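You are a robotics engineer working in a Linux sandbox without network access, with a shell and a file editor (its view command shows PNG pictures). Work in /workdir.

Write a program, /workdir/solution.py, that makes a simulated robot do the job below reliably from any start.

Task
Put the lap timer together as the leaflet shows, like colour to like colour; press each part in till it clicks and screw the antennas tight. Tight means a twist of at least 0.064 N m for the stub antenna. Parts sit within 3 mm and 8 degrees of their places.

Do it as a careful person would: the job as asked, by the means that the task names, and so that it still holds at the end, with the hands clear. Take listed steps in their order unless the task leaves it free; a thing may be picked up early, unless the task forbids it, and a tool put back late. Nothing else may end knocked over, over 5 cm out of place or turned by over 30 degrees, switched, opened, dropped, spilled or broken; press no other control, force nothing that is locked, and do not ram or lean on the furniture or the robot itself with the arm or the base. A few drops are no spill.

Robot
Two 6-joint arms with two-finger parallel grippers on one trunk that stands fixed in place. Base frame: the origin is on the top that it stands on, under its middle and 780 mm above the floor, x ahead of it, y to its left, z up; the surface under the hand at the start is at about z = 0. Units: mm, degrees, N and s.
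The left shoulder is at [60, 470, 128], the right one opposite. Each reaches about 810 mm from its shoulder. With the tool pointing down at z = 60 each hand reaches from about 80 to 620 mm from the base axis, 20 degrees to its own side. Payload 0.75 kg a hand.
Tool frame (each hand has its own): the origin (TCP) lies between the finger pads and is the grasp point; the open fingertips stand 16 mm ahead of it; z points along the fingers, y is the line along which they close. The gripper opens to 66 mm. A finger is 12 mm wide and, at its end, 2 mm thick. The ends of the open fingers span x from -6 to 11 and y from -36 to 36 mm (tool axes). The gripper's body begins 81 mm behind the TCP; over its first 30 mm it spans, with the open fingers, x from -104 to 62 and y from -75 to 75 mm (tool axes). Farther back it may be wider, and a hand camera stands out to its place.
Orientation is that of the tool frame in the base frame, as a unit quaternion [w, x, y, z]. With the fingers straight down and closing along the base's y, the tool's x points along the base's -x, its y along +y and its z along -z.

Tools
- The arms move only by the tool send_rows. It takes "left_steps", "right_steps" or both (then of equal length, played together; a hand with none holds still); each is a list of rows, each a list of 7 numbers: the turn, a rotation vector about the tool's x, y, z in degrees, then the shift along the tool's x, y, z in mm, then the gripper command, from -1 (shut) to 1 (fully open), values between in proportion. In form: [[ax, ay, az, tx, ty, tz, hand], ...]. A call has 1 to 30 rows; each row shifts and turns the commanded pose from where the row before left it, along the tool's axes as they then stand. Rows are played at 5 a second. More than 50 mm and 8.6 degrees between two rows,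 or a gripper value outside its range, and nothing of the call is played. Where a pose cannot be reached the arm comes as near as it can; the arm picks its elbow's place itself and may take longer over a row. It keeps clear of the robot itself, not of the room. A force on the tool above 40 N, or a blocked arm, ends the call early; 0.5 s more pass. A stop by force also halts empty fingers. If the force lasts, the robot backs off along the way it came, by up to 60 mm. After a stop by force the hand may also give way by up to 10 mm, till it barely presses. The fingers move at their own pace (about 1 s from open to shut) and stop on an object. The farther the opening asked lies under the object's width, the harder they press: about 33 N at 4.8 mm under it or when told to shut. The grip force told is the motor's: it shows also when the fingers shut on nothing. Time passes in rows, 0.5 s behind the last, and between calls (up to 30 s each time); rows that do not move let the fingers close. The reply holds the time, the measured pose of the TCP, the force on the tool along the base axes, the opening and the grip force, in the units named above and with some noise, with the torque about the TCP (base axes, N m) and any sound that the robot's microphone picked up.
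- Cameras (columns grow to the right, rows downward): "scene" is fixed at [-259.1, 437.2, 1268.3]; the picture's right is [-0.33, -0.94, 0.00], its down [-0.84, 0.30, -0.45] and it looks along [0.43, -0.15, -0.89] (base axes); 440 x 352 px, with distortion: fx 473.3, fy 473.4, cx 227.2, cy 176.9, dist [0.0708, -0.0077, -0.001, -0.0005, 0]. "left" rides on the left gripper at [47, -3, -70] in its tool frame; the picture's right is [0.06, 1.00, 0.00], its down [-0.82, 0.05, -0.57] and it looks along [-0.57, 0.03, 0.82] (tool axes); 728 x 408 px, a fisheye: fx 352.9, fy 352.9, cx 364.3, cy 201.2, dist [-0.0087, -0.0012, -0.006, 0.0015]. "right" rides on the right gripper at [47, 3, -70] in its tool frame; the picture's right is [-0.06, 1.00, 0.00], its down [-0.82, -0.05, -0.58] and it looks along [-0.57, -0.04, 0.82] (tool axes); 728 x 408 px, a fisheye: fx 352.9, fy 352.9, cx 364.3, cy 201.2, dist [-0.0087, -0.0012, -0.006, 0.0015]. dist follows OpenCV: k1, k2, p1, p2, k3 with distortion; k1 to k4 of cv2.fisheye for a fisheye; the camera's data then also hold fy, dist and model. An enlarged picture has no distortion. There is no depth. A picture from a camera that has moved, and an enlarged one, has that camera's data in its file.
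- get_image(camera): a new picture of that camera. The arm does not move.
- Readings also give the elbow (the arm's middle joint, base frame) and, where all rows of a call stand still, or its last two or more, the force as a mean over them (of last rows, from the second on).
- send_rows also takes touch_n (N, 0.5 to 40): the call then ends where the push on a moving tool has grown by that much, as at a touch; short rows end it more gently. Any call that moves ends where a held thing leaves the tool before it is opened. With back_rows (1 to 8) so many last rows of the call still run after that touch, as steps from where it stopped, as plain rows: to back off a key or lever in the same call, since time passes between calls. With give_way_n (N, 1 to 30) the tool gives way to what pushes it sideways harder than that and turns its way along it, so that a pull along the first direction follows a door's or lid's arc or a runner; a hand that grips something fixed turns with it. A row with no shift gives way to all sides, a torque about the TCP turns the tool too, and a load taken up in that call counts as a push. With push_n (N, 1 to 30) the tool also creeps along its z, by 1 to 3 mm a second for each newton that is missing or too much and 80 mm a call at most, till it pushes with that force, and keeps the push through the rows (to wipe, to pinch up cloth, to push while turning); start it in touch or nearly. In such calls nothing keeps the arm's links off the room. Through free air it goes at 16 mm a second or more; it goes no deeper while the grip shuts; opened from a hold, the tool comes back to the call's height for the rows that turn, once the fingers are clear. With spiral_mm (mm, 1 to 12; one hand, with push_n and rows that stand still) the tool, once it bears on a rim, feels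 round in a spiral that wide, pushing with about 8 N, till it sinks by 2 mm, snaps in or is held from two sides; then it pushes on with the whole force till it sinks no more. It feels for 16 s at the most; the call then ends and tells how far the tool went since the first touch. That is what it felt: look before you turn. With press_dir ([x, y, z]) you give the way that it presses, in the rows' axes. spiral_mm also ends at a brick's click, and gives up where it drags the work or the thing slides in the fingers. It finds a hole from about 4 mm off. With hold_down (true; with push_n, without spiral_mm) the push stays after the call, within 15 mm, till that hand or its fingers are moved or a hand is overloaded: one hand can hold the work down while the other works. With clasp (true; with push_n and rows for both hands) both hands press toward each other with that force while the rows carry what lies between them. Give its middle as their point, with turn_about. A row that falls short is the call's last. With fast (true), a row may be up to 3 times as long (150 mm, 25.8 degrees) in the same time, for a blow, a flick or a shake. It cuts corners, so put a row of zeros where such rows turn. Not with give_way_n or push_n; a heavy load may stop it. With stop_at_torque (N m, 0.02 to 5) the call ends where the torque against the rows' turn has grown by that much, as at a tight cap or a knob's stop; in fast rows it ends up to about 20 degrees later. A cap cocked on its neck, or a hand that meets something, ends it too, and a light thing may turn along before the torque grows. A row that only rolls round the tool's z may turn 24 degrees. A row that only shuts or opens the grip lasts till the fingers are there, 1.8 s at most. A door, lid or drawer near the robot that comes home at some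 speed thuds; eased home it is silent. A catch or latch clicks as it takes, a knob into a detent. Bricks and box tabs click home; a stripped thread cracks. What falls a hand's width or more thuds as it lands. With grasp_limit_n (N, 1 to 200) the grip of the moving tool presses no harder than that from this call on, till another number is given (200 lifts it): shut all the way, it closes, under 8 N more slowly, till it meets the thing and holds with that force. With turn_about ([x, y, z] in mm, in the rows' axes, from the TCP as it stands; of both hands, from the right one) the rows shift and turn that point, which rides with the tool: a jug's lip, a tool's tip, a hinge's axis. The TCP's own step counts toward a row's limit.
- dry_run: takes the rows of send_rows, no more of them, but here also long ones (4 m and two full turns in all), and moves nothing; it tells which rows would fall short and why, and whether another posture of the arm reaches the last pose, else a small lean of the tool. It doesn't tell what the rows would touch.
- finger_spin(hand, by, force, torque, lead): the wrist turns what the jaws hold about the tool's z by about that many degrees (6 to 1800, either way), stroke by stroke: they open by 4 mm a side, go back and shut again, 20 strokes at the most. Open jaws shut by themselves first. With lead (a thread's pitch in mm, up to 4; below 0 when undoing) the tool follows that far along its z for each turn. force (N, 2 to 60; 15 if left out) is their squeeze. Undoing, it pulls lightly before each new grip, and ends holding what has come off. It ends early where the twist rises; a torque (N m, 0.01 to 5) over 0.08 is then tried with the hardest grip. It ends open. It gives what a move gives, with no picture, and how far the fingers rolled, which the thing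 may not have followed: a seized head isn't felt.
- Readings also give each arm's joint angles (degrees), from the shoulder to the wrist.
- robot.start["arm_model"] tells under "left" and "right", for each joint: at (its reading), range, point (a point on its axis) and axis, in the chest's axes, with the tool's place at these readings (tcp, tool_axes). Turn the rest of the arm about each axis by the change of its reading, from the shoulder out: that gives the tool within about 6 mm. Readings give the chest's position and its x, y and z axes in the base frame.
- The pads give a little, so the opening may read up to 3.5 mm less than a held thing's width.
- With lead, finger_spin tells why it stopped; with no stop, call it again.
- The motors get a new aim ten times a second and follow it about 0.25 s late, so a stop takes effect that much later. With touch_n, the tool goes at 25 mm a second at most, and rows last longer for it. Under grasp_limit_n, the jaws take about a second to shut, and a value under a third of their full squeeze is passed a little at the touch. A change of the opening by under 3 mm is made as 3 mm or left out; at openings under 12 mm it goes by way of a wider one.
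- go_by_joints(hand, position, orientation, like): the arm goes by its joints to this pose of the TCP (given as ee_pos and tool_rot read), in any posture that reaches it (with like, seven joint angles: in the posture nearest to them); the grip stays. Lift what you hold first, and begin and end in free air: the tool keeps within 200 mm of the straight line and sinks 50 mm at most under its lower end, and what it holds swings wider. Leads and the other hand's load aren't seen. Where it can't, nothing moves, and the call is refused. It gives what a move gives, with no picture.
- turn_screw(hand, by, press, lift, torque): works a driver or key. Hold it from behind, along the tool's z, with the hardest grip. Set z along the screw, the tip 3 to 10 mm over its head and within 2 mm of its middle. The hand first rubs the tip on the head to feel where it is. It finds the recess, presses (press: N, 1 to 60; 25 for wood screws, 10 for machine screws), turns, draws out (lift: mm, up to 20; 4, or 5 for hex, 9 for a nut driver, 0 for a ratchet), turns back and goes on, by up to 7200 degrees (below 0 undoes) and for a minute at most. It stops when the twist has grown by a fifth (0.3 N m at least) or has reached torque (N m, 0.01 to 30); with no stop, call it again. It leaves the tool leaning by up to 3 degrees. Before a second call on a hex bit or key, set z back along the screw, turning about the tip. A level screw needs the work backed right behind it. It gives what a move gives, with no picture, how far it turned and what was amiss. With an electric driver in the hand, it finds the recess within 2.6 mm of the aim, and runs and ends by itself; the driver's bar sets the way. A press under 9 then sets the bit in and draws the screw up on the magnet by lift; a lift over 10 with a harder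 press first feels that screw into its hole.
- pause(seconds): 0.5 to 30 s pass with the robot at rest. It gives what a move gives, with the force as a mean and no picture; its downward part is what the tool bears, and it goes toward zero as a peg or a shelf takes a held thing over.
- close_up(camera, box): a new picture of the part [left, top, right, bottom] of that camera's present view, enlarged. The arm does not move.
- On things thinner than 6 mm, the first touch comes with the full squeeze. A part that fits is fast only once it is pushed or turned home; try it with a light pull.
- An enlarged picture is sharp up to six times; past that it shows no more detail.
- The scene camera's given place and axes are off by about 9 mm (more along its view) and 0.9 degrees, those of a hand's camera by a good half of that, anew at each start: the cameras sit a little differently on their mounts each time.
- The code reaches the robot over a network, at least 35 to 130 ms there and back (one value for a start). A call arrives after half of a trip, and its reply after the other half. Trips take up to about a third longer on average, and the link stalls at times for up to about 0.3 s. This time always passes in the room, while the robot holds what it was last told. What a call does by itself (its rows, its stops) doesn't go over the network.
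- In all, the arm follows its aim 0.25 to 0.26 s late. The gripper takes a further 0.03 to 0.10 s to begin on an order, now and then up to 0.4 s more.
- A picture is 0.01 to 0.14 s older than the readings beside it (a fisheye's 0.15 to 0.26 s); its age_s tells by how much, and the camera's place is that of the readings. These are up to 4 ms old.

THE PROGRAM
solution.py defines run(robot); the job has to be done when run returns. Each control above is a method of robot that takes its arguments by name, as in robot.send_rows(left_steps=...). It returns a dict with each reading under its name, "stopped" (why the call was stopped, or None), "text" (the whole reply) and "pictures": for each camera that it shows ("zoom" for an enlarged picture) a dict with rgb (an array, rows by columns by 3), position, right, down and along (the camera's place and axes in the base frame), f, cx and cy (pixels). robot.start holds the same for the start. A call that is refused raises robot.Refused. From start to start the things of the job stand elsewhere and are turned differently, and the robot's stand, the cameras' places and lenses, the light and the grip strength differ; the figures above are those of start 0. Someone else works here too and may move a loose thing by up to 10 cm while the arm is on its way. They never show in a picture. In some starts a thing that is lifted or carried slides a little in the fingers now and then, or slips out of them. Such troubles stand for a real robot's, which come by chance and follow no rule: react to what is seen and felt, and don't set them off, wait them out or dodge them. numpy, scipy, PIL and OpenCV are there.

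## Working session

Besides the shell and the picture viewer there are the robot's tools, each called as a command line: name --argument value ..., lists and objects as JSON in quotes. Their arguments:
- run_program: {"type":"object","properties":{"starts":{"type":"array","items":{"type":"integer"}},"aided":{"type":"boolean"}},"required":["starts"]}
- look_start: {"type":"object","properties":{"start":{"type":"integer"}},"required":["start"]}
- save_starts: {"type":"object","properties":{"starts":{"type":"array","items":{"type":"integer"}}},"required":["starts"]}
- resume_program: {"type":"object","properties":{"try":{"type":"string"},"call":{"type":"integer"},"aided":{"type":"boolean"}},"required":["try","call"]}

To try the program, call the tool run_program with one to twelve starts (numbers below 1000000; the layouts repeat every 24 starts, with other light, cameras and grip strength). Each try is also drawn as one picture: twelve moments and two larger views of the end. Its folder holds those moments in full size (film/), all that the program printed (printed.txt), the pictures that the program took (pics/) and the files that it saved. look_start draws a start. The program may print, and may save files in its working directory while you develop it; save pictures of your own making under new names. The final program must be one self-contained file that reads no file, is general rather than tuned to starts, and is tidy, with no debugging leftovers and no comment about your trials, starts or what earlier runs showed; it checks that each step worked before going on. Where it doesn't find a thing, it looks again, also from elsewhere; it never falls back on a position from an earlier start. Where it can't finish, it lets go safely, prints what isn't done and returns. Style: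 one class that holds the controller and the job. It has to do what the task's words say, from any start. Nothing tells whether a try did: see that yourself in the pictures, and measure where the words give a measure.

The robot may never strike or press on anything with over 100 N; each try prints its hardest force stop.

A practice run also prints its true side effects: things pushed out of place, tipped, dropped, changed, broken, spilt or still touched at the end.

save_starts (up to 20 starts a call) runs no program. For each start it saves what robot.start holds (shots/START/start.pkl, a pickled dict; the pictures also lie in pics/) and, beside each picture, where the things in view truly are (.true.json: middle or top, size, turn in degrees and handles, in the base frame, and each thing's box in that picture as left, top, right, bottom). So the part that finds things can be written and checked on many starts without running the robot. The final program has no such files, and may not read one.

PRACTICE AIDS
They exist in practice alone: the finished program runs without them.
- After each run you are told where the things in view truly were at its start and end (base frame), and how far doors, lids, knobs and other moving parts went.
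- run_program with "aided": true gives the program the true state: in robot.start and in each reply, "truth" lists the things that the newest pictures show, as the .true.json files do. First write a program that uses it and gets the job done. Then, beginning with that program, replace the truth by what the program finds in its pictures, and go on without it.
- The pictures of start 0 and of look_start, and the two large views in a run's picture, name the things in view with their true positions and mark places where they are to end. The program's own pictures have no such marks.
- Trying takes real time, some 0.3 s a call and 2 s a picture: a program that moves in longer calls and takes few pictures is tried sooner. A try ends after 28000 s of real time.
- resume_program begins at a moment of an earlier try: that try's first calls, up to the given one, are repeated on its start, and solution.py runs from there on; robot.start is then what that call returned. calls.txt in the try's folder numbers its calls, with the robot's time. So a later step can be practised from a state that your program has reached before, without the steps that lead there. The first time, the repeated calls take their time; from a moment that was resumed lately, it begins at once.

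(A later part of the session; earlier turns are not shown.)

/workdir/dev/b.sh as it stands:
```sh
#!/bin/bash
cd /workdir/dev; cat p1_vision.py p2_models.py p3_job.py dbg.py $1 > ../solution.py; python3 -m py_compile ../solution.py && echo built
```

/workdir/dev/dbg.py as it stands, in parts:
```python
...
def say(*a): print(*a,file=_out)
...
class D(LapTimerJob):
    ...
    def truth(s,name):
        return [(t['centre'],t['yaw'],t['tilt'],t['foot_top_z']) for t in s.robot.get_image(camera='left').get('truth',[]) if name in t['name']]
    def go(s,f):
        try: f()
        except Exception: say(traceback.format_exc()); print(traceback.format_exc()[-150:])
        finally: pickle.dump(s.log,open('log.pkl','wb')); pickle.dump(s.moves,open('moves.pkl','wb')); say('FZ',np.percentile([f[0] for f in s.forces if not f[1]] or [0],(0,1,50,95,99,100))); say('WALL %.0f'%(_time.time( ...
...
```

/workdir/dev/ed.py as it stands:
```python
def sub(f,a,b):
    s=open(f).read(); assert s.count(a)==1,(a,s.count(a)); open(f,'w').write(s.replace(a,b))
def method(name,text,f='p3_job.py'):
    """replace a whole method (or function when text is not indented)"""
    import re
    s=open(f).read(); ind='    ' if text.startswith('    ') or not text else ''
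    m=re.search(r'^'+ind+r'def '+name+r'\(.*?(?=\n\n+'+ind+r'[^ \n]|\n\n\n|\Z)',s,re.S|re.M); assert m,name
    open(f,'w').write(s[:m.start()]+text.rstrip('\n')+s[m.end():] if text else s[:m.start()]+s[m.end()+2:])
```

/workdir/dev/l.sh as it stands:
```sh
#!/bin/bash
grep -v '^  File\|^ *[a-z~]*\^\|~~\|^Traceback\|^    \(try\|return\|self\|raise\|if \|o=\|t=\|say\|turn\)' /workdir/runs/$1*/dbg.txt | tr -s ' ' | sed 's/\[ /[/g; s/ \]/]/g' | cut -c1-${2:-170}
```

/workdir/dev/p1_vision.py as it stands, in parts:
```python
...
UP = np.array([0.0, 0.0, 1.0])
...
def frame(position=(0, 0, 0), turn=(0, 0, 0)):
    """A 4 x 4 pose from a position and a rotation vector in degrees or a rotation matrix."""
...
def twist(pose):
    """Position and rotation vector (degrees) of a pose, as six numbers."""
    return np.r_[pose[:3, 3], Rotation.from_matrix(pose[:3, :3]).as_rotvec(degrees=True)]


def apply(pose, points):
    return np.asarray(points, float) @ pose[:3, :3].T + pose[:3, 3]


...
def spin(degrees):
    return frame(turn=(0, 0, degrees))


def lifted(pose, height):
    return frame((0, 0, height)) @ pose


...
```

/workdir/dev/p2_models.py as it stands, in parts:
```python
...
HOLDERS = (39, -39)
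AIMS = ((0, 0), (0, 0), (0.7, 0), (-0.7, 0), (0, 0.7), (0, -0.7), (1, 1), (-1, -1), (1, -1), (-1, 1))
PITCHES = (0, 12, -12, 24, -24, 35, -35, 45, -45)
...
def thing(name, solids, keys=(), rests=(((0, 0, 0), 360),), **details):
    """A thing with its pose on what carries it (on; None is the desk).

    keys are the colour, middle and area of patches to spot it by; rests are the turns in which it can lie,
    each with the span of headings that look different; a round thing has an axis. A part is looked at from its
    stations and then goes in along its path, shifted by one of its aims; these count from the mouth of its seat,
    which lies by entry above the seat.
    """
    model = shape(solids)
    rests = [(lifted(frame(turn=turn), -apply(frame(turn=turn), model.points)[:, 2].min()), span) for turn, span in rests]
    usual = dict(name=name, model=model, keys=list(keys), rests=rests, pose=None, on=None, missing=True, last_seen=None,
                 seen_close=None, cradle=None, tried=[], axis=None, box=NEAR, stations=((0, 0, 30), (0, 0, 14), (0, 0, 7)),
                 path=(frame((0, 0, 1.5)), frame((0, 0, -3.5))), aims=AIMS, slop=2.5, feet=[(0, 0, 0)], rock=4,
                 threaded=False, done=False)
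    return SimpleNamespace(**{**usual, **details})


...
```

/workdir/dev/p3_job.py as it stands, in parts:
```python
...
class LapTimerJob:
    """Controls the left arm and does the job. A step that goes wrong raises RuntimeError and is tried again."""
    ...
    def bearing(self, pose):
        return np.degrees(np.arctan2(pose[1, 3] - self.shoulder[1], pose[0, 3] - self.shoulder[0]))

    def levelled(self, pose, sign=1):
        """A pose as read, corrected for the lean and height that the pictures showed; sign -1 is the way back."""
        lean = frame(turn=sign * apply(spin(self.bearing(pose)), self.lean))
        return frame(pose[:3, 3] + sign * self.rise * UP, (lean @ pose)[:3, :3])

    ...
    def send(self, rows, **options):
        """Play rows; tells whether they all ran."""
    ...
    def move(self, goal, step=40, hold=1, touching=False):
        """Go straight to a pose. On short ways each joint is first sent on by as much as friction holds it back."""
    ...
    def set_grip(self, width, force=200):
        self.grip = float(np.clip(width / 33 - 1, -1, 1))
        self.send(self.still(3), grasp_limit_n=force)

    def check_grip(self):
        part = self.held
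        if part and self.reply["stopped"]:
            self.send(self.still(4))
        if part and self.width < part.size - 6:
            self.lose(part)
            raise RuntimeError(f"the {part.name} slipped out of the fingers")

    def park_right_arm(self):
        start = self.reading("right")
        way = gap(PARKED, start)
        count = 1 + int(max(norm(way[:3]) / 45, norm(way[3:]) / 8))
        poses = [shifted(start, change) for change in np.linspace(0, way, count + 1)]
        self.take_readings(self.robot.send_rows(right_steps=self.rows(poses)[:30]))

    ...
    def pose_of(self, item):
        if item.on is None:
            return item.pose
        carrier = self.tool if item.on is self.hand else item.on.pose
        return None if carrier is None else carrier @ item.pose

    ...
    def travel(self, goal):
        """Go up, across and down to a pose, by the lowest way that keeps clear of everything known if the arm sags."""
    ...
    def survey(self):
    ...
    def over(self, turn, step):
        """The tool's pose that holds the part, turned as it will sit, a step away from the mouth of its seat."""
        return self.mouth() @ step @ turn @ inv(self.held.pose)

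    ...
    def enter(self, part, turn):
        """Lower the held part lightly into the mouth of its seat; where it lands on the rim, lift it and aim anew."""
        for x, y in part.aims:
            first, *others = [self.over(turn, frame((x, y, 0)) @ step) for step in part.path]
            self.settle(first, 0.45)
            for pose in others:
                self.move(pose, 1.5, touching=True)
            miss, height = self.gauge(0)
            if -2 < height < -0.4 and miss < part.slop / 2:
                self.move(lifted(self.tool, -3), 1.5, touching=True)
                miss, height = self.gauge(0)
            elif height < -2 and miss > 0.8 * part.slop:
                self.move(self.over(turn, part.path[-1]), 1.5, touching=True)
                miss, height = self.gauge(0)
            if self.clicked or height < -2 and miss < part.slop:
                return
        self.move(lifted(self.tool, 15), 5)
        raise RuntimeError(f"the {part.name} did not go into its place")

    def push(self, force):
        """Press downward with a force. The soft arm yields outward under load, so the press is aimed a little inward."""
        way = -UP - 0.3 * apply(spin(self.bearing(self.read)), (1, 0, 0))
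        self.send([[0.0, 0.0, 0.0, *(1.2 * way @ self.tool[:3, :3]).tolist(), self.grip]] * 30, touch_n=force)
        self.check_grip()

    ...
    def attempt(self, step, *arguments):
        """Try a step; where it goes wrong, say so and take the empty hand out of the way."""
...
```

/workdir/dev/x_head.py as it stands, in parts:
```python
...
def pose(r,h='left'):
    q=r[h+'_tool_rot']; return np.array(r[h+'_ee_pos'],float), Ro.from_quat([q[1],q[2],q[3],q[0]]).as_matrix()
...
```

```bash
cd /workdir/dev && cat > e.py <<'E'
from ed import *
sub('p3_job.py','''    def levelled(self, pose, sign=1):''','''    def inward(self):
        """The level direction from the hand to the shoulder. The soft arm yields the other way when it presses down."""
        return apply(spin(self.bearing(self.read)), (-1, 0, 0))

    def levelled(self, pose, sign=1):''')
sub('p3_job.py','''            first, *others = [self.over(turn, frame((x, y, 0)) @ step) for step in part.path]''','''            first, *others = [frame(0.4 * self.inward()) @ self.over(turn, frame((x, y, 0)) @ step) for step in part.path]''')
sub('p3_job.py','''        """Press downward with a force. The soft arm yields outward under load, so the press is aimed a little inward."""
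        way = -UP - 0.3 * apply(spin(self.bearing(self.read)), (1, 0, 0))
''','''        way = 0.3 * self.inward() - UP
''')
sub('p2_models.py','AIMS = ((0, 0), (0, 0), (0.7, 0), (-0.7, 0), (0, 0.7)','AIMS = ((0, 0), (0, 0), (-0.7, 0), (0.7, 0), (0, 0.7)')
E
python3 e.py; ./l.sh 042_start29 120 | grep -n '=====\|TROUBLE' | tail -22; cat > x4.py <<'E'
def run(robot):
    j=D(robot,'042_start29',1028)
    def f():
        say([(p.name,p.on and p.on.name,p.missing) for p in j.antennas])
        for a in j.antennas[:3]: a.done=True
        part=j.antennas[3]
        for _ in range(8):
            if not part.done: j.attempt(j.install,part)
        j.attempt(j.withdraw)
    j.go(f)
E
./b.sh x4.py
```

```text
450:===== cell #639 p148
470:===== cell #673 p156
498:===== hood #711 p166
528:===== antenna #750 p177
581:===== antenna #844 p193
626:===== antenna #914 p205
673:===== antenna #996 p218
699:TROUBLE the antenna is not where it was
700:===== antenna #1028 p226
741:TROUBLE the antenna was not found
742:===== antenna #1048 p236
783:TROUBLE the antenna was not found
784:===== antenna #1068 p246
825:TROUBLE the antenna was not found
826:===== antenna #1088 p256
867:TROUBLE the antenna was not found
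868:===== antenna #1108 p266
909:TROUBLE the antenna was not found
910:===== antenna #1128 p276
951:TROUBLE the antenna was not found
952:===== antenna #1148 p286
993:TROUBLE the antenna was not found
built
```

resume_program --try "042_start29" --call 1028

```text
start 29: the program ran to its end; ended at 1833 s after 158 calls; force stops 0; side effects: none; picture: runs/045_start29/film.png
truly, at the start (base frame, mm): red receiver card middle [243.0, 60.0, 24.0], turned -94.0 degrees; yellow receiver card middle [250.0, 152.0, 24.0], turned -94.0 degrees; green receiver card middle [240.0, 15.0, 24.0], turned -94.0 degrees; blue receiver card middle [247.0, 106.0, 24.0], turned -94.0 degrees; processor card middle [293.0, 122.0, 24.0], turned -94.0 degrees; round beeper middle [222.0, 279.0, 11.0], turned 138.0 degrees; purple cell middle [438.0, 0.0, 9.0], turned 72.0 degrees; purple cell middle [199.0, 160.0, 9.0], turned 62.0 degrees; timer hood middle [285.0, 488.0, 32.0], turned 145.0 degrees; stub antenna middle [409.0, 141.0, 39.0], turned -94.0 degrees; stub antenna middle [406.0, 95.0, 39.0], turned -94.0 degrees; stub antenna middle [403.0, 49.0, 39.0], turned -94.0 degrees; stub antenna middle [400.0, 3.0, 39.0], turned -94.0 degrees; timer parts rack middle [323.0, 78.0, 10.0], turned -94.0 degrees; timer base middle [347.0, 290.0, 18.0], turned -90.0 degrees; timer leaflet middle [590.0, 302.0, 133.0], turned -87.0 degrees
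truly, at the end (base frame, mm): red receiver card middle [361.0, 351.0, 32.0], turned -90.0 degrees; yellow receiver card middle [361.0, 313.0, 32.0], turned -89.0 degrees; green receiver card middle [361.0, 275.0, 32.0], turned -91.0 degrees; blue receiver card middle [361.0, 237.0, 32.0], turned -89.0 degrees; processor card middle [326.0, 321.0, 31.0], turned -90.0 degrees; round beeper middle [329.0, 243.0, 23.0], turned 170.0 degrees; purple cell middle [291.0, 333.0, 23.0], turned -90.0 degrees; purple cell middle [291.0, 255.0, 23.0], turned -90.0 degrees; timer hood middle [326.0, 294.0, 43.0], turned 90.0 degrees; stub antenna middle [404.0, 360.0, 63.0], turned -70.0 degrees; stub antenna middle [404.0, 316.0, 63.0], turned -105.0 degrees; stub antenna middle [405.0, 272.0, 63.0], turned -106.0 degrees; stub antenna middle [483.0, 247.0, 8.0], turned 14.0 degrees; spare motor middle [361.0, -453.0, 20.0], turned -35.0 degrees; spare motor middle [355.0, -497.0, 20.0], turned -110.0 degrees; timer base middle [343.0, 294.0, 18.0], turned -90.0 degrees
Trouble: the antenna is not where it was.
Trouble: the antenna lies so that it cannot be gripped.
Trouble: the antenna lies so that it cannot be gripped.
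Trouble: the antenna lies so that it cannot be gripped.
Trouble: the antenna lies so that it cannot be gripped.
Trouble: the antenna lies so that it cannot be gripped.
Trouble: the antenna lies so that it cannot be gripped.
Trouble: the antenna lies so that it cannot be gripped.
```

```bash
cd /workdir/dev && ./l.sh 045_start29 150 | head -70
```

```text
[('antenna', 'base', False), ('antenna', 'base', False), ('antenna', 'base', False), ('antenna', None, True)]
===== antenna #1028 p0
 travelled 2s #1029 t 1496.5 tool [302. 290.1 204.9 -0.5 -1.1 -34.8] F [4.81, -3.02, 1.62] T [-0.11, -0.05, 0.02] w 66.0 elb 468.1
 p0 base 0.86 390 [346.1 298.1 2.8] lean [-0.3 -1.2] rise 0.4 
 p0 rack 0.78 323 [319.5 93.5 -3.8] lean [-0.5 -1.1] rise 0.5 
 p0 seek antenna 0.54 [489.6 293. 8.3 64.7 70.7 -66.1] 1s
 travelled 4s #1031 t 1499.8 tool [198. 163.5 200.4 0.4 -0.2 -35.3] F [-2.61, 4.91, -3.08] T [-0.2, -0.04, -0.03] w 66.0 elb 431.1
 p1 base 0.91 257 [338.3 302.8 3.] lean [-1.4 -0.6] rise 1.9 
 p1 rack 0.70 477 [310.9 96.6 -3.6] lean [-1.4 -0.6] rise 2.0 
 p1 seek antenna 0.29 [284.9 197.4 1.5 -1.4 0.5 0.1] 0s
 travelled 3s #1033 t 1502.6 tool [299.9 27.3 200.3 0. 0.2 -34.7] F [-4.91, 8.18, -3.86] T [-0.17, -0.02, 0.01] w 66.0 elb 284.1
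 p2 base 0.90 229 [330.7 297.4 3.2] lean [-1.3 -0.7] rise 2.3 
 p2 rack 0.70 782 [305.1 90.3 -3.4] lean [-1.2 -0.6] rise 2.3 
 p2 seek antenna 0.49 [460. 287.1 6.2 -26.7 85.2 27.7] 1s
 travelled 4s #1035 t 1506.3 tool [450.2 114.5 192.3 -14.3 -4. -34.7] F [-6.6, 5.45, -2.69] T [0.14, 0.11, -0.01] w 66.0 elb 345.8
 p3 base 1.00 0 [330.7 297.4 3.2] lean [-1.2 -0.6] rise 2.3 multi 0.44 
 p3 rack 0.66 501 [308.9 83.9 -3.6] lean [-0.6 -0.6] rise 2.4 
 p3 seek antenna 0.67 [464. 282.4 11.1 56.9 73.4 -58.5] 0s
 grip cost 406 DETOUR tool [474.2 226. 21.7 42.1 3.5 -63.1] open 28 2.7s
 travelled 6s #1037 t 1512.9 tool [450.9 172.9 89.9 41.4 2.5 -62.9] F [-0.99, 2.05, 1.11] T [-0.15, -0.07, -0.09] w 28.0 elb 284.9
 p4 base 0.62 227 [343.8 286.9 3.1] lean [-0.9 -3.5] rise 4.7 multi 0.37 
 p4 rack 0.71 170 [321.3 82.6 -3.9] lean [-0.9 -3.5] rise 4.7 
 p5 seek antenna 0.69 [407.9 224.5 31.9 10.7 -19.4 3.9] 1s
 grip cost 16 tool [385.9 211.3 94.9 21.7 -9.5 -70.1] open 34 0.2s
 travelled 9s #1042 t 1519.2 tool [367.6 200.6 146.4 21.7 -9.9 -69.9] F [0.25, -0.73, 2.83] T [0.21, 0.06, 0.07] w 34.0 elb 379.0
 p6 base 0.85 302 [341.2 293.1 2.6] lean [-1.7 -0.3] rise 1.4 
 p6 rack 0.67 463 [311.4 90.2 -4.] lean [-2. 1.4] rise -1.5 multi 0.54 
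 p7 seek antenna 0.34 [467.3 286.2 4.2 53.8 75. -56.7] 3s
 p7 seek antenna 0.40 [464.1 286.3 6.7 54. 73.2 -58.3] 2s
TROUBLE the antenna is not where it was
===== antenna #1045 p8
 travelled 3s #1046 t 1528.9 tool [406.4 224.9 211.5 0. -4.1 -35.4] F [-6.22, 4.64, -3.42] T [-0.04, -0.19, 0.0] w 66.0 elb 402.0
 p8 base 0.83 307 [342.9 292.8 2.7] lean [-0.3 -1.3] rise 0.3 
 p8 rack 0.61 632 [318.9 89.2 -3.5] lean [-0.6 -1.1] rise 0.5 
 p8 seek antenna 0.54 [471.9 285. 6.6 53.7 74.1 -57.3] 1s
 travelled 5s #1048 t 1533.7 tool [406.7 223.8 200. 0.1 0.1 34.9] F [-6.39, 4.24, -3.16] T [-0.08, -0.04, 0.02] w 66.0 elb 395.0
 p9 base 0.84 403 [340.5 292. 2.9] lean [-1.1 -0.9] rise 1.3 
 p9 rack 0.62 422 [315.2 84.8 -3.7] lean [-2.1 -1.4] rise -6.5 multi 0.47 
 p9 seek antenna 0.43 [464.1 279.3 5.9 52.4 76.1 -54.7] 1s
 travelled 7s #1050 t 1539.4 tool [409.5 224.8 205.7 1.6 0.6 -69.5] F [-2.73, 2.52, -1.5] T [-0.08, 0.0, 0.03] w 66.0 elb 392.1
 p10 base 0.83 273 [342. 293. 2.9] lean [-0.7 -0.7] rise 0.8 
 p10 rack 0.73 447 [316.6 88.2 -3.6] lean [-0.9 -0.6] rise 0.9 
 p10 seek antenna 0.46 [470.2 285.6 7.2 53.5 75.2 -56.] 1s
 travelled 7s #1052 t 1543.3 tool [303.1 289. 198.7 0.4 -0.3 -35.4] F [4.56, -3.65, 2.04] T [0.14, 0.09, -0.04] w 66.0 elb 464.9
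 p11 base 0.84 392 [346. 298.2 2.8] lean [-0.5 -1.1] rise 0.4 
 p11 rack 0.80 314 [319.8 93.5 -3.7] lean [-0.6 -1.1] rise 0.4 
 p11 seek antenna 0.50 [489.1 293.9 8.6 64.4 70.6 -66.2] 1s
 travelled 4s #1054 t 1547.2 tool [196.9 162.5 201.2 -0.3 0.1 -35.] F [-1.78, 4.8, -3.1] T [-0.22, -0.02, 0.0] w 66.0 elb 432.8
 p12 base 0.93 248 [338.5 302.7 2.8] lean [-1.4 -0.5] rise 2.2 
 p12 rack 0.72 481 [310.4 96.6 -3.8] lean [-1.4 -0.6] rise 2.3 
 p12 seek antenna 0.23 [384.8 23.2 4.5 -4.5 -9.9 -3.3] 0s
 travelled 4s #1056 t 1550.3 tool [299.3 29.1 201.1 0.1 -0.1 -35.] F [-4.13, 8.42, -3.84] T [-0.21, -0.03, 0.01] w 66.0 elb 287.1
 p13 base 0.90 241 [330.9 297.6 3.2] lean [-1.2 -0.6] rise 2.4 
 p13 rack 0.68 783 [305.1 90.6 -3.4] lean [-1.1 -0.6] rise 2.4 
 p13 seek antenna 0.44 [480. 208.8 8.8 -74.1 60.7 79.7] 2s
 travelled 5s #1058 t 1554.7 tool [450.6 113.5 192.5 -13.8 -4.1 -34.4] F [-6.41, 5.51, -2.79] T [0.09, -0.04, 0.01] w 66.0 elb 346.0
 p14 base 1.00 0 [330.9 297.6 3.2] lean [-0.6 -0.6] rise 2.4 multi 0.40 
 p14 rack 0.66 498 [308.5 84.3 -3.7] lean [-0.7 -0.6] rise 2.6 
 p14 seek antenna 0.53 [464.9 284.8 7.6 56.9 74.6 -57.9] 1s
 travelled 4s #1060 t 1558.1 tool [403.3 226.6 191.7 -0.6 0.1 -35.3] F [7.05, -4.62, 1.06] T [-0.13, -0.09, -0.01] w 66.0 elb 397.9
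 p15 base 0.81 283 [340.9 293.2 2.8] lean [-0.9 -0.8] rise 0.1 
 p15 rack 0.71 605 [316.6 89.9 -3.2] lean [-1. -0.6] rise 0.3 
 p15 seek antenna 0.51 [469.5 285.7 6.4 53.8 75.4 -55.9] 1s
 travelled 5s #1062 t 1562.4 tool [298.7 461.9 204. -0.3 -1. 0.] F [4.8, -0.49, 1.69] T [0.1, -0.17, 0.0] w 66.0 elb 472.0
 p16 base 0.71 314 [348.6 303.6 3.2] lean [0.4 -0.1] rise 0.2 
 p16 rack 0.81 52 [322.7 92.8 -3.5] lean [-1.2 -0.1] rise 1.1 multi 0.54 
 p16 seek antenna 0.43 [231.6 206.1 19.1 1.2 86.9 -1.2] 1s
 travelled 6s #1064 t 1566.5 tool [239.4 301.9 190.4 -4. 13.4 -34.7] F [-3.56, 2.67, -2.7] T [-0.11, -0.21, 0.03] w 66.0 elb 475.9
 p17 base 0.84 232 [345.4 302.7 2.5] lean [-0.8 -1.1] rise 0.1 
 p17 rack 0.81 254 [317.1 98.6 -4.2] lean [-1. -1.3] rise 0.2 
```

```bash
cd /workdir/runs && ls -d 0[3-4]* | wc -l; grep -l "slipped\|left the tool\|thud" */dbg.txt */printed.txt 2>/dev/null | cut -d/ -f1 | sort -u | tr '\n' ' '; echo; grep -h -B12 "slipped" 0[34]*/dbg.txt | grep "=====\|slipped\|left the tool\|thud\| grip #" | cut -c1-150 | head -40; grep -c SLID 044*/dbg.txt | cut -c10-
```

```text
76
027_start3 036_start30 036_start32 042_start40 
   grip #316 t 450.6 tool [174.9 202.8  21.   -1.3  -0.6 -63.9] F [0.94, -2.84, -0.87] T [-0.12, -0.06, 0.02] w 16.9 elb 411.2
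   ! call 319 ['stopped in row 6: the held thing left the tool']
TROUBLE the cell slipped out of the fingers
   grip #280 t 368.8 tool [192.3 117.5  36.8   0.    0.2  -0.5] F [1.15, -3.02, -0.76] T [0.19, 0.03, -0.01] w 17.0 elb 346.9
   ! call 282 ['stopped in row 3: the held thing left the tool']
TROUBLE the cell slipped out of the fingers
   grip #321 t 409.8 tool [ 401.6  157.4   18.8   -6.     6.8 -102.1] F [1.41, -1.18, 2.65] T [0.13, 0.04, -0.01] w 16.8 elb 322.0
   ! call 325 ['stopped in row 5: the held thing left the tool']
TROUBLE the cell slipped out of the fingers
29/dbg.txt:1
37/dbg.txt:0
39/dbg.txt:0
40/dbg.txt:1
41/dbg.txt:0
47/dbg.txt:1
50/dbg.txt:0
52/dbg.txt:1
53/dbg.txt:0
54/dbg.txt:2
56/dbg.txt:3
59/dbg.txt:2
```

```bash
cd /workdir/dev && cat > x6.py <<'E'
class Drop(D):
    def line_up(s,p):
        if not any(p is q for q in s.dropped) and p.name in s.names:
            s.dropped.append(p); f=s.rng.uniform(0,0.9)**1.5
            up=lifted(s.tool,s.rng.uniform(15,45)); s.move(up)
            to=(s.base.pose@p.seat)[:3,3]-up[:3,3]; to[2]=0
            if f>0.1: s.travel(frame(f*to+(0,0,20))@up)
            say('DROP at %.2f'%f,twist(s.pose_of(p)))
            s.send([[0.]*6+[min(1,(p.size+5)/33-1)]]*3); s.set_grip(0); say('   truth',s.truth(p.name.split()[0]))
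            s.check_grip()
        return super().line_up(p)
    def run(s):
        s.park_right_arm(); s.survey()
        for k,part in enumerate(s.parts):
            for _ in range(5):
                if not part.done: s.attempt(s.install,part)
            if not part.done:
                say('GAVE UP',part.name); print('GAVE UP',part.name)
                if s.held: s.attempt(s.set_down)
        s.attempt(s.withdraw)
def run(robot):
    j=Drop(robot); j.dropped=[]; j.rng=np.random.default_rng(int(abs(robot.start['left_ee_pos'][0]*10+robot.start['right_ee_pos'][1]*1000)))
    j.names=('red card','green card','processor','beeper','hood','antenna'); j.dropped+=j.antennas[1:3]; j.go(j.run)
E
./b.sh x6.py
```

```text
built
```

run_program --starts '[0,1,3,7]' --aided true

```text
start 0: the program ran to its end; ended at 1254 s after 802 calls; force stops 1, the hardest at 40 N; side effects: none; picture: runs/046_start0/film.png
truly, at the start (base frame, mm): red receiver card middle [207.0, 48.0, 24.0], turned -91.0 degrees; yellow receiver card middle [209.0, 140.0, 24.0], turned -91.0 degrees; green receiver card middle [206.0, 2.0, 24.0], turned -91.0 degrees; blue receiver card middle [208.0, 94.0, 24.0], turned -91.0 degrees; processor card middle [254.0, 112.0, 24.0], turned -91.0 degrees; round beeper middle [148.0, -3.0, 11.0], turned 21.0 degrees; purple cell middle [345.0, 155.0, 22.0], turned 111.0 degrees; purple cell middle [166.0, 174.0, 9.0], turned -117.0 degrees; timer hood middle [314.0, 584.0, 32.0], turned 0.0 degrees; stub antenna middle [369.0, 137.0, 39.0], turned -91.0 degrees; stub antenna middle [368.0, 91.0, 39.0], turned -91.0 degrees; stub antenna middle [367.0, 45.0, 39.0], turned -91.0 degrees; stub antenna middle [366.0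, -1.0, 39.0], turned -91.0 degrees; timer parts rack middle [286.0, 69.0, 10.0], turned -91.0 degrees; timer base middle [297.0, 290.0, 18.0], turned -90.0 degrees; flight battery middle [367.0, -250.0, 19.0], turned -90.0 degrees
truly, at the end (base frame, mm): red receiver card middle [239.0, 189.0, 5.0], turned 79.0 degrees; green receiver card middle [200.0, 133.0, 26.0], turned -83.0 degrees; processor card middle [233.0, 117.0, 18.0], turned -88.0 degrees; timer hood middle [275.0, 294.0, 43.0], turned -87.0 degrees; stub antenna middle [350.0, 365.0, 63.0], turned -93.0 degrees; stub antenna middle [352.0, 321.0, 63.0], turned -93.0 degrees; stub antenna middle [355.0, 277.0, 63.0], turned -94.0 degrees; stub antenna middle [357.0, 233.0, 63.0], turned -134.0 degrees; spare motor middle [311.0, -453.0, 20.0], turned -35.0 degrees; spare motor middle [305.0, -497.0, 20.0], turned -110.0 degrees; flight battery middle [367.0, -350.0, 19.0], turned -90.0 degrees; teal battery's plug middle [367.0, -392.0, 5.0], turned -90.0 degrees; spare parts tray middle [277.0, -505.0, 9.0], turned -90.0 degrees; spare arm middle [267.0, -505.0, 5.0], turned -90.0 degrees; spare motor middle [307.0, -540.0, 20.0], turned -90.0 degrees; spare arm middle [239.0, -505.0, 5.0], turned -90.0 degrees
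Trouble: the red card slipped out of the fingers.
Trouble: the red card is not where it was.
Trouble: the arm met something on its way.
Trouble: the red card is not where it was.
Trouble: the red card is not where it was.
GAVE UP red card
Trouble: the green card slipped out of the fingers.
Trouble: the green card lies so that it cannot be gripped.
Trouble: the green card lies so that it cannot be gripped.
Trouble: the green card lies so that it cannot be gripped.
Trouble: the green card lies so that it cannot be gripped.
GAVE UP green card
Trouble: the hand did not get to the blue card.
Trouble: the hand did not get to the blue card.
Trouble: the processor slipped out of the fingers.
Trouble: the processor lies so that it cannot be gripped.
Trouble: the processor lies so that it cannot be gripped.
Trouble: the processor lies so that it cannot be gripped.
Trouble: the processor lies so that it cannot be gripped.
GAVE UP processor
Trouble: the beeper slipped out of the fingers.
Trouble: the hood slipped out of the fingers.
Trouble: the antenna slipped out of the fingers.
Trouble: the antenna slipped out of the fingers.

start 1: the program ran to its end; ended at 1580 s after 923 calls; force stops 2, the hardest at 45 N; side effects: none; picture: runs/046_start1/film.png
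truly, at the start (base frame, mm): red receiver card middle [158.0, 64.0, 24.0], turned -92.0 degrees; yellow receiver card middle [160.0, 156.0, 24.0], turned -92.0 degrees; green receiver card middle [156.0, 18.0, 24.0], turned -92.0 degrees; blue receiver card middle [159.0, 110.0, 24.0], turned -92.0 degrees; processor card middle [205.0, 128.0, 24.0], turned -92.0 degrees; round beeper middle [158.0, -29.0, 11.0], turned -13.0 degrees; purple cell middle [446.0, 24.0, 9.0], turned -39.0 degrees; purple cell middle [263.0, 94.0, 22.0], turned -169.0 degrees; timer hood middle [249.0, 506.0, 32.0], turned -93.0 degrees; stub antenna middle [320.0, 152.0, 39.0], turned -92.0 degrees; stub antenna middle [319.0, 106.0, 39.0], turned -92.0 degrees; stub antenna middle [318.0, 60.0, 39.0], turned -92.0 degrees; stub antenna middle [316.0, 14.0, 39.0], turned -92.0 degrees; charger start key middle [501.0, -473.0, 42.0], slid to -0.0 (shut 0.0, open 2.0); charger mode dial middle [509.0, -534.0, 49.0], turned to 0.0 degrees (shut 0.0, open 270.0); charging tile middle [409.0, -498.0, 3.0], turned -90.0 degrees
truly, at the end (base frame, mm): purple cell middle [359.0, 425.0, 9.0], turned 96.0 degrees; timer hood middle [272.0, 296.0, 43.0], turned 89.0 degrees; stub antenna middle [351.0, 318.0, 63.0], turned -82.0 degrees; stub antenna middle [350.0, 274.0, 63.0], turned -115.0 degrees; stub antenna middle [350.0, 230.0, 63.0], turned -121.0 degrees; spare motor middle [312.0, -453.0, 20.0], turned -35.0 degrees; spare motor middle [305.0, -497.0, 20.0], turned -110.0 degrees; flight battery middle [367.0, -350.0, 19.0], turned -90.0 degrees; timer leaflet middle [566.0, 394.0, 133.0], turned -89.0 degrees; teal battery's plug middle [367.0, -392.0, 5.0], turned -90.0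 degrees; spare parts tray middle [277.0, -505.0, 9.0], turned -90.0 degrees; spare arm middle [267.0, -505.0, 5.0], turned -90.0 degrees; spare motor middle [307.0, -540.0, 20.0], turned -90.0 degrees; spare arm middle [239.0, -505.0, 5.0], turned -90.0 degrees; battery lead middle [418.0, -375.0, 12.0]; timer base middle [289.0, 296.0, 18.0], turned -91.0 degrees
truly, parts that move: charger start key slides from 0 (shut) to 2 (open) mm: -0 at the start, -0 to -0 on the way, -0 at the end; charger mode dial turns from 0 (shut) to 270 (open) degrees: 0 at the start, 0 to 0 on the way, 0 at the end
Trouble: the red card slipped out of the fingers.
Trouble: the green card slipped out of the fingers.
Trouble: the processor slipped out of the fingers.
Trouble: the processor is not where it was.
Trouble: the processor is not where it was.
Trouble: the processor is not where it was.
Trouble: the processor is not where it was.
GAVE UP processor
Trouble: the beeper slipped out of the fingers.
Trouble: the cell is not where it was.
Trouble: the cell has shifted in the fingers.
Trouble: the arm met something on its way.
Trouble: the arm met something on its way.
Trouble: the cell cannot be fitted as it is held.
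GAVE UP cell
Trouble: the hood slipped out of the fingers.
Trouble: the antenna slipped out of the fingers.
GAVE UP antenna
Trouble: the antenna slipped out of the fingers.

start 3: the program ran to its end; ended at 1331 s after 805 calls; force stops 1, the hardest at 40 N; side effects: none; picture: runs/046_start3/film.png
truly, at the start (base frame, mm): red receiver card middle [193.0, 42.0, 24.0], turned -90.0 degrees; yellow receiver card middle [193.0, 134.0, 24.0], turned -90.0 degrees; green receiver card middle [193.0, -4.0, 24.0], turned -90.0 degrees; blue receiver card middle [193.0, 88.0, 24.0], turned -90.0 degrees; processor card middle [238.0, 107.0, 24.0], turned -90.0 degrees; round beeper middle [173.0, 225.0, 11.0], turned -142.0 degrees; purple cell middle [436.0, 25.0, 9.0], turned 46.0 degrees; purple cell middle [149.0, 311.0, 9.0], turned -76.0 degrees; timer hood middle [327.0, 485.0, 32.0], turned -167.0 degrees; stub antenna middle [353.0, 134.0, 39.0], turned -90.0 degrees; stub antenna middle [353.0, 88.0, 39.0], turned -90.0 degrees; stub antenna middle [353.0, 42.0, 39.0], turned -90.0 degrees; stub antenna middle [353.0, -4.0, 39.0], turned -90.0 degrees; timer parts rack middle [272.0, 65.0, 10.0], turned -90.0 degrees; timer base middle [297.0, 290.0, 18.0], turned -90.0 degrees; flight battery middle [367.0, -250.0, 19.0], turned -90.0 degrees
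truly, at the end (base frame, mm): green receiver card middle [277.0, 184.0, 5.0], turned 70.0 degrees; processor card middle [165.0, 196.0, 5.0], turned 66.0 degrees; round beeper middle [153.0, 225.0, 11.0], turned -120.0 degrees; timer hood middle [279.0, 293.0, 43.0], turned 90.0 degrees; stub antenna middle [328.0, 434.0, 8.0], turned -44.0 degrees; stub antenna middle [358.0, 315.0, 63.0], turned -102.0 degrees; stub antenna middle [358.0, 271.0, 63.0], turned -115.0 degrees; stub antenna middle [358.0, 227.0, 63.0], turned -106.0 degrees; spare motor middle [312.0, -453.0, 20.0], turned -35.0 degrees; timer leaflet middle [560.0, 374.0, 133.0], turned -94.0 degrees; spare motor middle [305.0, -497.0, 20.0], turned -110.0 degrees; flight battery middle [367.0, -350.0, 19.0], turned -90.0 degrees; teal battery's plug middle [367.0, -392.0, 5.0], turned -90.0 degrees; spare parts tray middle [277.0, -505.0, 9.0], turned -90.0 degrees; spare arm middle [267.0, -505.0, 5.0], turned -90.0 degrees; spare motor middle [307.0, -540.0, 20.0], turned -90.0 degrees
Trouble: the red card slipped out of the fingers.
Trouble: the red card lies so that it cannot be gripped.
Trouble: the red card lies so that it cannot be gripped.
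Trouble: the red card lies so that it cannot be gripped.
Trouble: the red card lies so that it cannot be gripped.
GAVE UP red card
Trouble: the green card slipped out of the fingers.
Trouble: the green card is not where it was.
Trouble: the hand did not get to the green card.
Trouble: the green card is not where it was.
Trouble: the green card is not where it was.
GAVE UP green card
Trouble: the processor slipped out of the fingers.
Trouble: the processor lies so that it cannot be gripped.
Trouble: the processor is not where it was.
Trouble: the processor lies so that it cannot be gripped.
Trouble: the processor lies so that it cannot be gripped.
GAVE UP processor
Trouble: the beeper slipped out of the fingers.
Trouble: the fingers missed the beeper.
GAVE UP beeper
Trouble: the hood slipped out of the fingers.
Trouble: the antenna slipped out of the fingers.
Trouble: the hand did not get to the antenna.
GAVE UP antenna
Trouble: the antenna slipped out of the fingers.

start 7: the program ran to its end; ended at 1367 s after 764 calls; force stops 0; side effects: none; picture: runs/046_start7/film.png
truly, at the start (base frame, mm): red receiver card middle [156.0, 67.0, 24.0], turned -94.0 degrees; yellow receiver card middle [162.0, 159.0, 24.0], turned -94.0 degrees; green receiver card middle [153.0, 21.0, 24.0], turned -94.0 degrees; blue receiver card middle [159.0, 113.0, 24.0], turned -94.0 degrees; processor card middle [205.0, 129.0, 24.0], turned -94.0 degrees; round beeper middle [422.0, 69.0, 11.0], turned -178.0 degrees; purple cell middle [158.0, 318.0, 9.0], turned 110.0 degrees; purple cell middle [397.0, 136.0, 9.0], turned -101.0 degrees; timer hood middle [254.0, 513.0, 32.0], turned -79.0 degrees; stub antenna middle [321.0, 149.0, 39.0], turned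 -94.0 degrees; stub antenna middle [318.0, 103.0, 39.0], turned -94.0 degrees; stub antenna middle [316.0, 57.0, 39.0], turned -94.0 degrees; stub antenna middle [313.0, 11.0, 39.0], turned -94.0 degrees; timer parts rack middle [236.0, 85.0, 10.0], turned -94.0 degrees; flight battery middle [367.0, -250.0, 19.0], turned -90.0 degrees; timer base middle [297.0, 290.0, 18.0], turned -90.0 degrees
truly, at the end (base frame, mm): red receiver card middle [179.0, 131.0, 18.0], turned -92.0 degrees; green receiver card middle [287.0, 118.0, 18.0], turned 113.0 degrees; processor card middle [185.0, 190.0, 14.0], turned -106.0 degrees; timer hood middle [277.0, 297.0, 43.0], turned -90.0 degrees; stub antenna middle [320.0, 175.0, 23.0], turned -47.0 degrees; stub antenna middle [357.0, 318.0, 63.0], turned -95.0 degrees; stub antenna middle [356.0, 274.0, 63.0], turned -106.0 degrees; stub antenna middle [381.0, 500.0, 8.0], turned -46.0 degrees; spare motor middle [312.0, -453.0, 20.0], turned -35.0 degrees; spare motor middle [305.0, -497.0, 20.0], turned -110.0 degrees; flight battery middle [367.0, -350.0, 19.0], turned -90.0 degrees; teal battery's plug middle [367.0, -392.0, 5.0], turned -90.0 degrees; spare parts tray middle [277.0, -505.0, 9.0], turned -90.0 degrees; spare arm middle [267.0, -505.0, 5.0], turned -90.0 degrees; spare motor middle [307.0, -540.0, 20.0], turned -90.0 degrees; spare arm middle [239.0, -505.0, 5.0], turned -90.0 degrees
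Trouble: the red card slipped out of the fingers.
Trouble: the red card lies so that it cannot be gripped.
Trouble: the red card lies so that it cannot be gripped.
Trouble: the red card lies so that it cannot be gripped.
Trouble: the red card lies so that it cannot be gripped.
GAVE UP red card
Trouble: the green card slipped out of the fingers.
Trouble: the green card is not where it was.
Trouble: the hand did not get to the green card.
Trouble: the green card is not where it was.
Trouble: the green card is not where it was.
GAVE UP green card
Trouble: the processor slipped out of the fingers.
Trouble: the processor lies so that it cannot be gripped.
Trouble: the processor lies so that it cannot be gripped.
Trouble: the processor lies so that it cannot be gripped.
Trouble: the processor lies so that it cannot be gripped.
GAVE UP processor
Trouble: the beeper slipped out of the fingers.
Trouble: the hood slipped out of the fingers.
Trouble: the antenna slipped out of the fingers.
Trouble: the antenna is not where it was.
Trouble: the antenna is not where it was.
Trouble: the antenna is not where it was.
Trouble: the antenna is not where it was.
GAVE UP antenna
Trouble: the antenna slipped out of the fingers.
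GAVE UP antenna
```

```bash
cd /workdir/runs && grep -h "slipped\|left the tool\|thud" 027_start3/dbg.txt 027_start3/printed.txt | cut -c1-150; for f in 03[3467]*/dbg.txt 04[24]*/dbg.txt; do awk -v f=${f%/*} '/^=====/{n=$2" "$3; first=1} /held/{ if(first && /SLID/){s=$0; sub(/.*SLID/,"",s); sub(/\].*/,"",s); gsub(/[\[ ]+/," ",s); split(s,a," "); m=sqrt(a[1]^2+a[3]^2); if(m>2.2||a[5]^2>16) print f,n,$2,$3,s} first=0}' $f; done | sed 's/ #[0-9]*//'
```

```text
   ! call 420 ['stopped in row 9: the held thing left the tool']
TROUBLE the hood slipped out of the fingers
    raise RuntimeError(f"the {part.name} slipped out of the fingers")
RuntimeError: the hood slipped out of the fingers
    raise RuntimeError(f"the {part.name} slipped out of the fingers")
RuntimeError: the hood slipped out of the fingers
033_start31 blue card 0.66 0.81/5  -1.4 0.8 2.2 -0.8 0.6 0.1
033_start31 cell 0.55 0.68/13  0.8 1.1 -2.5 -0. -0.7 0.1
033_start31 hood 0.34 0.90/5  -2.7 0.8 2.9 -0.6 -0.7 0.4
033_start36 blue card 0.85 0.92/5  -0.6 0. 2.5 -0.4 1.1 0. 
033_start36 beeper 0.00 0.81/5  -1.5 0.1 -3.4 -0.1 -2. 0. 
033_start36 hood 0.67 0.91/13  -0.1 -0.2 -0.3 1.2 -4.6 -0.8
033_start46 antenna 0.40 0.71/13  1.4 0.1 1.9 0.5 0.8 0. 
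033_start46 antenna 0.36 0.86/5  1.7 -0.1 5.6 0.2 -1. 0. 
034_start25 red card 0.74 0.86/5  -1.3 0.3 3.5 0.6 1.8 0.2
034_start26 cell 0.75 0.88/5  1.5 -0. 2.3 -0. 2.6 -0.2
034_start28 red card 0.09 0.64/64  -3.9 -0. -4.8 -1. 36.6 -0.4
034_start28 yellow card 0.31 0.72/64  -4.2 -0.1 -4.2 -0.9 33.3 0.3
034_start32 processor 0.52 0.66/13  -0.4 0.3 4.1 0.1 2.7 0.1
034_start35 green card 0.78 0.85/5  -1. 0.2 2.2 -0.6 1.2 0.2
034_start38 green card 0.82 0.89/5  -1.4 0.2 2.8 0. 0.9 -0.4
034_start38 cell 0.56 0.76/5  1.2 -0. -2. 0. 1.7 -0.3
036_start28 processor 0.74 0.86/5  -0.2 0. 2.4 -0.3 1.1 0.1
036_start40 beeper 0.61 0.71/13  -1.7 0.3 2.5 -0.1 -0.4 -0. 
036_start40 beeper 0.06 0.90/13  0.9 0.1 -4.6 -0. 11.5 -0. 
036_start42 cell 0.54 0.69/13  0.4 -0. -3.2 0. -0.2 -0.1
036_start43 cell 0.62 0.83/13  2.2 -0.1 -2.2 0. 2.6 -0. 
037_start33 cell 0.49 0.61/13  -0. -0. -2.4 -0. 1.3 -0.1
037_start33 hood 0.28 0.87/13  -0.4 -0. 0.4 0.2 10.7 -0.6
037_start33 hood 0.14 0.88/13  -0.5 -0.2 0.5 -0.3 10.4 0.9
037_start35 beeper 0.67 0.97/5  -1.5 0. 2.9 -0.1 -0.1 -0.1
037_start35 cell 0.69 0.88/5  0.1 0. 2.4 -0. 0.8 -0. 
037_start37 cell 0.50 0.67/13  0.8 0. -2.5 0. 1.5 -0.3
037_start40 red card 0.25 0.95/5  0.7 -0. 5.8 0. 0.1 0. 
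037_start40 hood 0.68 0.87/13  -0.1 -0.3 1.4 1.1 8.2 -0.4
037_start42 cell 0.54 0.68/13  1.2 0. -2. 0.1 2.6 -0.2
037_start68 blue card 0.80 0.95/5  -1.2 -0. 2.5 -0.1 -0. -0.1
037_start70 cell 0.65 0.90/13  -0.6 -0.1 0. -0. 5.4 -0.4
042_start37 beeper 0.71 0.92/13  0.8 -0.1 -2.4 -0.1 -5.2 -0. 
042_start56 beeper 0.63 0.99/13  0.4 0.7 -1. 0.2 4.5 0. 
044_start47 hood 0.61 0.92/5  0.1 -0.1 9. -0.2 0.7 -0.1
044_start52 hood 0.82 0.88/5  -0.2 -0.1 3. -0.2 -0.2 -0.2
044_start56 cell 0.52 0.70/13  1.1 0.6 -2.3 -0.4 2. 1.5
044_start56 hood 0.38 0.88/13  -2.3 0.1 3.3 0. -1.1 0.2
044_start59 blue card 0.67 0.86/5  -0.8 0. 4.5 -0.2 0.5 -0. 
```

```bash
cd /workdir/dev && cat > e.py <<'E'
from ed import *
sub('p2_models.py','''    keys are the colour, middle and area of patches to spot it by; rests are the turns in which it can lie,
    each with the span of headings that look different; a round thing has an axis. A part is looked at from its
    stations and then goes in along its path, shifted by one of its aims; these count from the mouth of its seat,
    which lies by entry above the seat.''','''    keys are the colour, middle and area of patches to spot it by. rests are the turns in which it can lie, each with
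    the span of headings that look different; it may rock by some degrees from them. A round thing has an axis.
    A part is looked at from its stations and then goes in along its path, shifted by one of its aims; these count
    from the mouth of its seat, which lies by entry above the seat.''')
E
python3 e.py; cat > final.sh <<'E'
#!/bin/bash
cd /workdir/dev; (cat p1_vision.py p2_models.py p3_job.py; printf '\n\ndef run(robot):\n    LapTimerJob(robot).run()\n') > ../solution.py; python3 -m py_compile ../solution.py && echo built final; wc -l ../solution.py
E
chmod +x final.sh; ./final.sh; python3 -m pyflakes ../solution.py 2>&1 | head; awk 'length>130' ../solution.py | wc -l; awk 'length>120' ../solution.py | wc -l; tail -12 ../solution.py
```

```text
built final
1422 ../solution.py
python3.13: No module named pyflakes
8
32
                for _ in range(8):
                    if not part.done:
                        self.attempt(self.install, part)
                if not part.done:
                    break
        any(self.attempt(self.withdraw) for _ in range(2))
        left = [part.name for part in self.parts if not part.done]
        print("Not fitted: " + ", ".join(left) + "." if left else "The lap timer is put together.")


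def run(robot):
    LapTimerJob(robot).run()
```

run_program --starts '[48,49]'

```text
start 48: the program ran to its end; ended at 480 s after 324 calls; force stops 0; side effects: none; picture: runs/047_start48/film.png
truly, at the start (base frame, mm): red receiver card middle [207.0, 48.0, 24.0], turned -91.0 degrees; yellow receiver card middle [209.0, 140.0, 24.0], turned -91.0 degrees; green receiver card middle [206.0, 2.0, 24.0], turned -91.0 degrees; blue receiver card middle [208.0, 94.0, 24.0], turned -91.0 degrees; processor card middle [254.0, 112.0, 24.0], turned -91.0 degrees; round beeper middle [148.0, -3.0, 11.0], turned 21.0 degrees; purple cell middle [345.0, 155.0, 22.0], turned 111.0 degrees; purple cell middle [166.0, 174.0, 9.0], turned -117.0 degrees; timer hood middle [314.0, 584.0, 32.0], turned 0.0 degrees; stub antenna middle [369.0, 137.0, 39.0], turned -91.0 degrees; stub antenna middle [368.0, 91.0, 39.0], turned -91.0 degrees; stub antenna middle [367.0, 45.0, 39.0], turned -91.0 degrees; stub antenna middle [366.0, -1.0, 39.0], turned -91.0 degrees; charger start key middle [501.0, -473.0, 42.0], slid to -0.0 (shut 0.0, open 2.0); charger mode dial middle [509.0, -534.0, 49.0], turned to 0.0 degrees (shut 0.0, open 270.0); charging tile middle [409.0, -498.0, 3.0], turned -90.0 degrees
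truly, at the end (base frame, mm): red receiver card middle [307.0, 352.0, 31.0], turned -89.0 degrees; yellow receiver card middle [308.0, 314.0, 32.0], turned -91.0 degrees; green receiver card middle [308.0, 276.0, 31.0], turned -89.0 degrees; blue receiver card middle [307.0, 238.0, 31.0], turned -90.0 degrees; processor card middle [273.0, 321.0, 31.0], turned -89.0 degrees; round beeper middle [276.0, 243.0, 23.0], turned 10.0 degrees; purple cell middle [237.0, 333.0, 23.0], turned -89.0 degrees; purple cell middle [238.0, 255.0, 23.0], turned -89.0 degrees; timer hood middle [314.0, 584.0, 32.0], turned 0.0 degrees; stub antenna middle [370.0, 137.0, 39.0], turned -92.0 degrees; stub antenna middle [368.0, 91.0, 39.0], turned -92.0 degrees; stub antenna middle [367.0, 45.0, 39.0], turned -92.0 degrees; stub antenna middle [365.0, -1.0, 39.0], turned -92.0 degrees; spare motor middle [312.0, -453.0, 20.0], turned -35.0 degrees; spare motor middle [305.0, -497.0, 20.0], turned -110.0 degrees; flight battery middle [367.0, -350.0, 19.0], turned -90.0 degrees
truly, parts that move: charger start key slides from 0 (shut) to 2 (open) mm: -0 at the start, -0 to -0 on the way, -0 at the end; charger mode dial turns from 0 (shut) to 270 (open) degrees: 0 at the start, 0 to 0 on the way, 0 at the end
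Trouble: the hood lies so that it cannot be gripped.
Trouble: the hood lies so that it cannot be gripped.
Trouble: the hood lies so that it cannot be gripped.
Trouble: the hood lies so that it cannot be gripped.
Trouble: the hood lies so that it cannot be gripped.
Trouble: the hood lies so that it cannot be gripped.
Trouble: the hood lies so that it cannot be gripped.
Trouble: the hood lies so that it cannot be gripped.
Not fitted: hood, antenna, antenna, antenna, antenna.

start 49: the program ran to its end; ended at 1174 s after 761 calls; force stops 0; side effects: none; picture: runs/047_start49/film.png
truly, at the start (base frame, mm): red receiver card middle [158.0, 64.0, 24.0], turned -92.0 degrees; yellow receiver card middle [160.0, 156.0, 24.0], turned -92.0 degrees; green receiver card middle [156.0, 18.0, 24.0], turned -92.0 degrees; blue receiver card middle [159.0, 110.0, 24.0], turned -92.0 degrees; processor card middle [205.0, 128.0, 24.0], turned -92.0 degrees; round beeper middle [158.0, -29.0, 11.0], turned -13.0 degrees; purple cell middle [446.0, 24.0, 9.0], turned -39.0 degrees; purple cell middle [263.0, 93.0, 22.0], turned -169.0 degrees; timer hood middle [249.0, 506.0, 32.0], turned -93.0 degrees; stub antenna middle [320.0, 152.0, 39.0], turned -92.0 degrees; stub antenna middle [319.0, 106.0, 39.0], turned -92.0 degrees; stub antenna middle [318.0, 60.0, 39.0], turned -92.0 degrees; stub antenna middle [316.0, 14.0, 39.0], turned -92.0 degrees; timer parts rack middle [237.0, 85.0, 10.0], turned -92.0 degrees; timer base middle [297.0, 290.0, 18.0], turned -90.0 degrees; timer leaflet middle [566.0, 394.0, 133.0], turned -89.0 degrees
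truly, at the end (base frame, mm): red receiver card middle [302.0, 358.0, 32.0], turned -88.0 degrees; yellow receiver card middle [303.0, 320.0, 32.0], turned -89.0 degrees; blue receiver card middle [305.0, 244.0, 31.0], turned -88.0 degrees; processor card middle [268.0, 327.0, 31.0], turned -89.0 degrees; round beeper middle [273.0, 249.0, 23.0], turned 151.0 degrees; purple cell middle [234.0, 260.0, 23.0], turned -88.0 degrees; purple cell middle [232.0, 338.0, 23.0], turned -89.0 degrees; timer hood middle [268.0, 300.0, 43.0], turned -88.0 degrees; stub antenna middle [345.0, 368.0, 63.0], turned -49.0 degrees; stub antenna middle [347.0, 324.0, 63.0], turned -85.0 degrees; stub antenna middle [348.0, 280.0, 63.0], turned -101.0 degrees; stub antenna middle [349.0, 236.0, 63.0], turned -142.0 degrees; timer leaflet middle [566.0, 394.0, 133.0], turned -89.0 degrees; anticlockwise spare propeller middle [482.0, -191.0, 4.0], turned -90.0 degrees; timer base middle [285.0, 301.0, 18.0], turned -88.0 degrees; flight battery middle [367.0, -250.0, 19.0], turned -90.0 degrees
Trouble: the cell is not where it was.
Trouble: the cell sticks in the mouth of its seat.
Trouble: the cell cannot be fitted as it is held.
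Trouble: the antenna sticks in the mouth of its seat.
The lap timer is put together.
```

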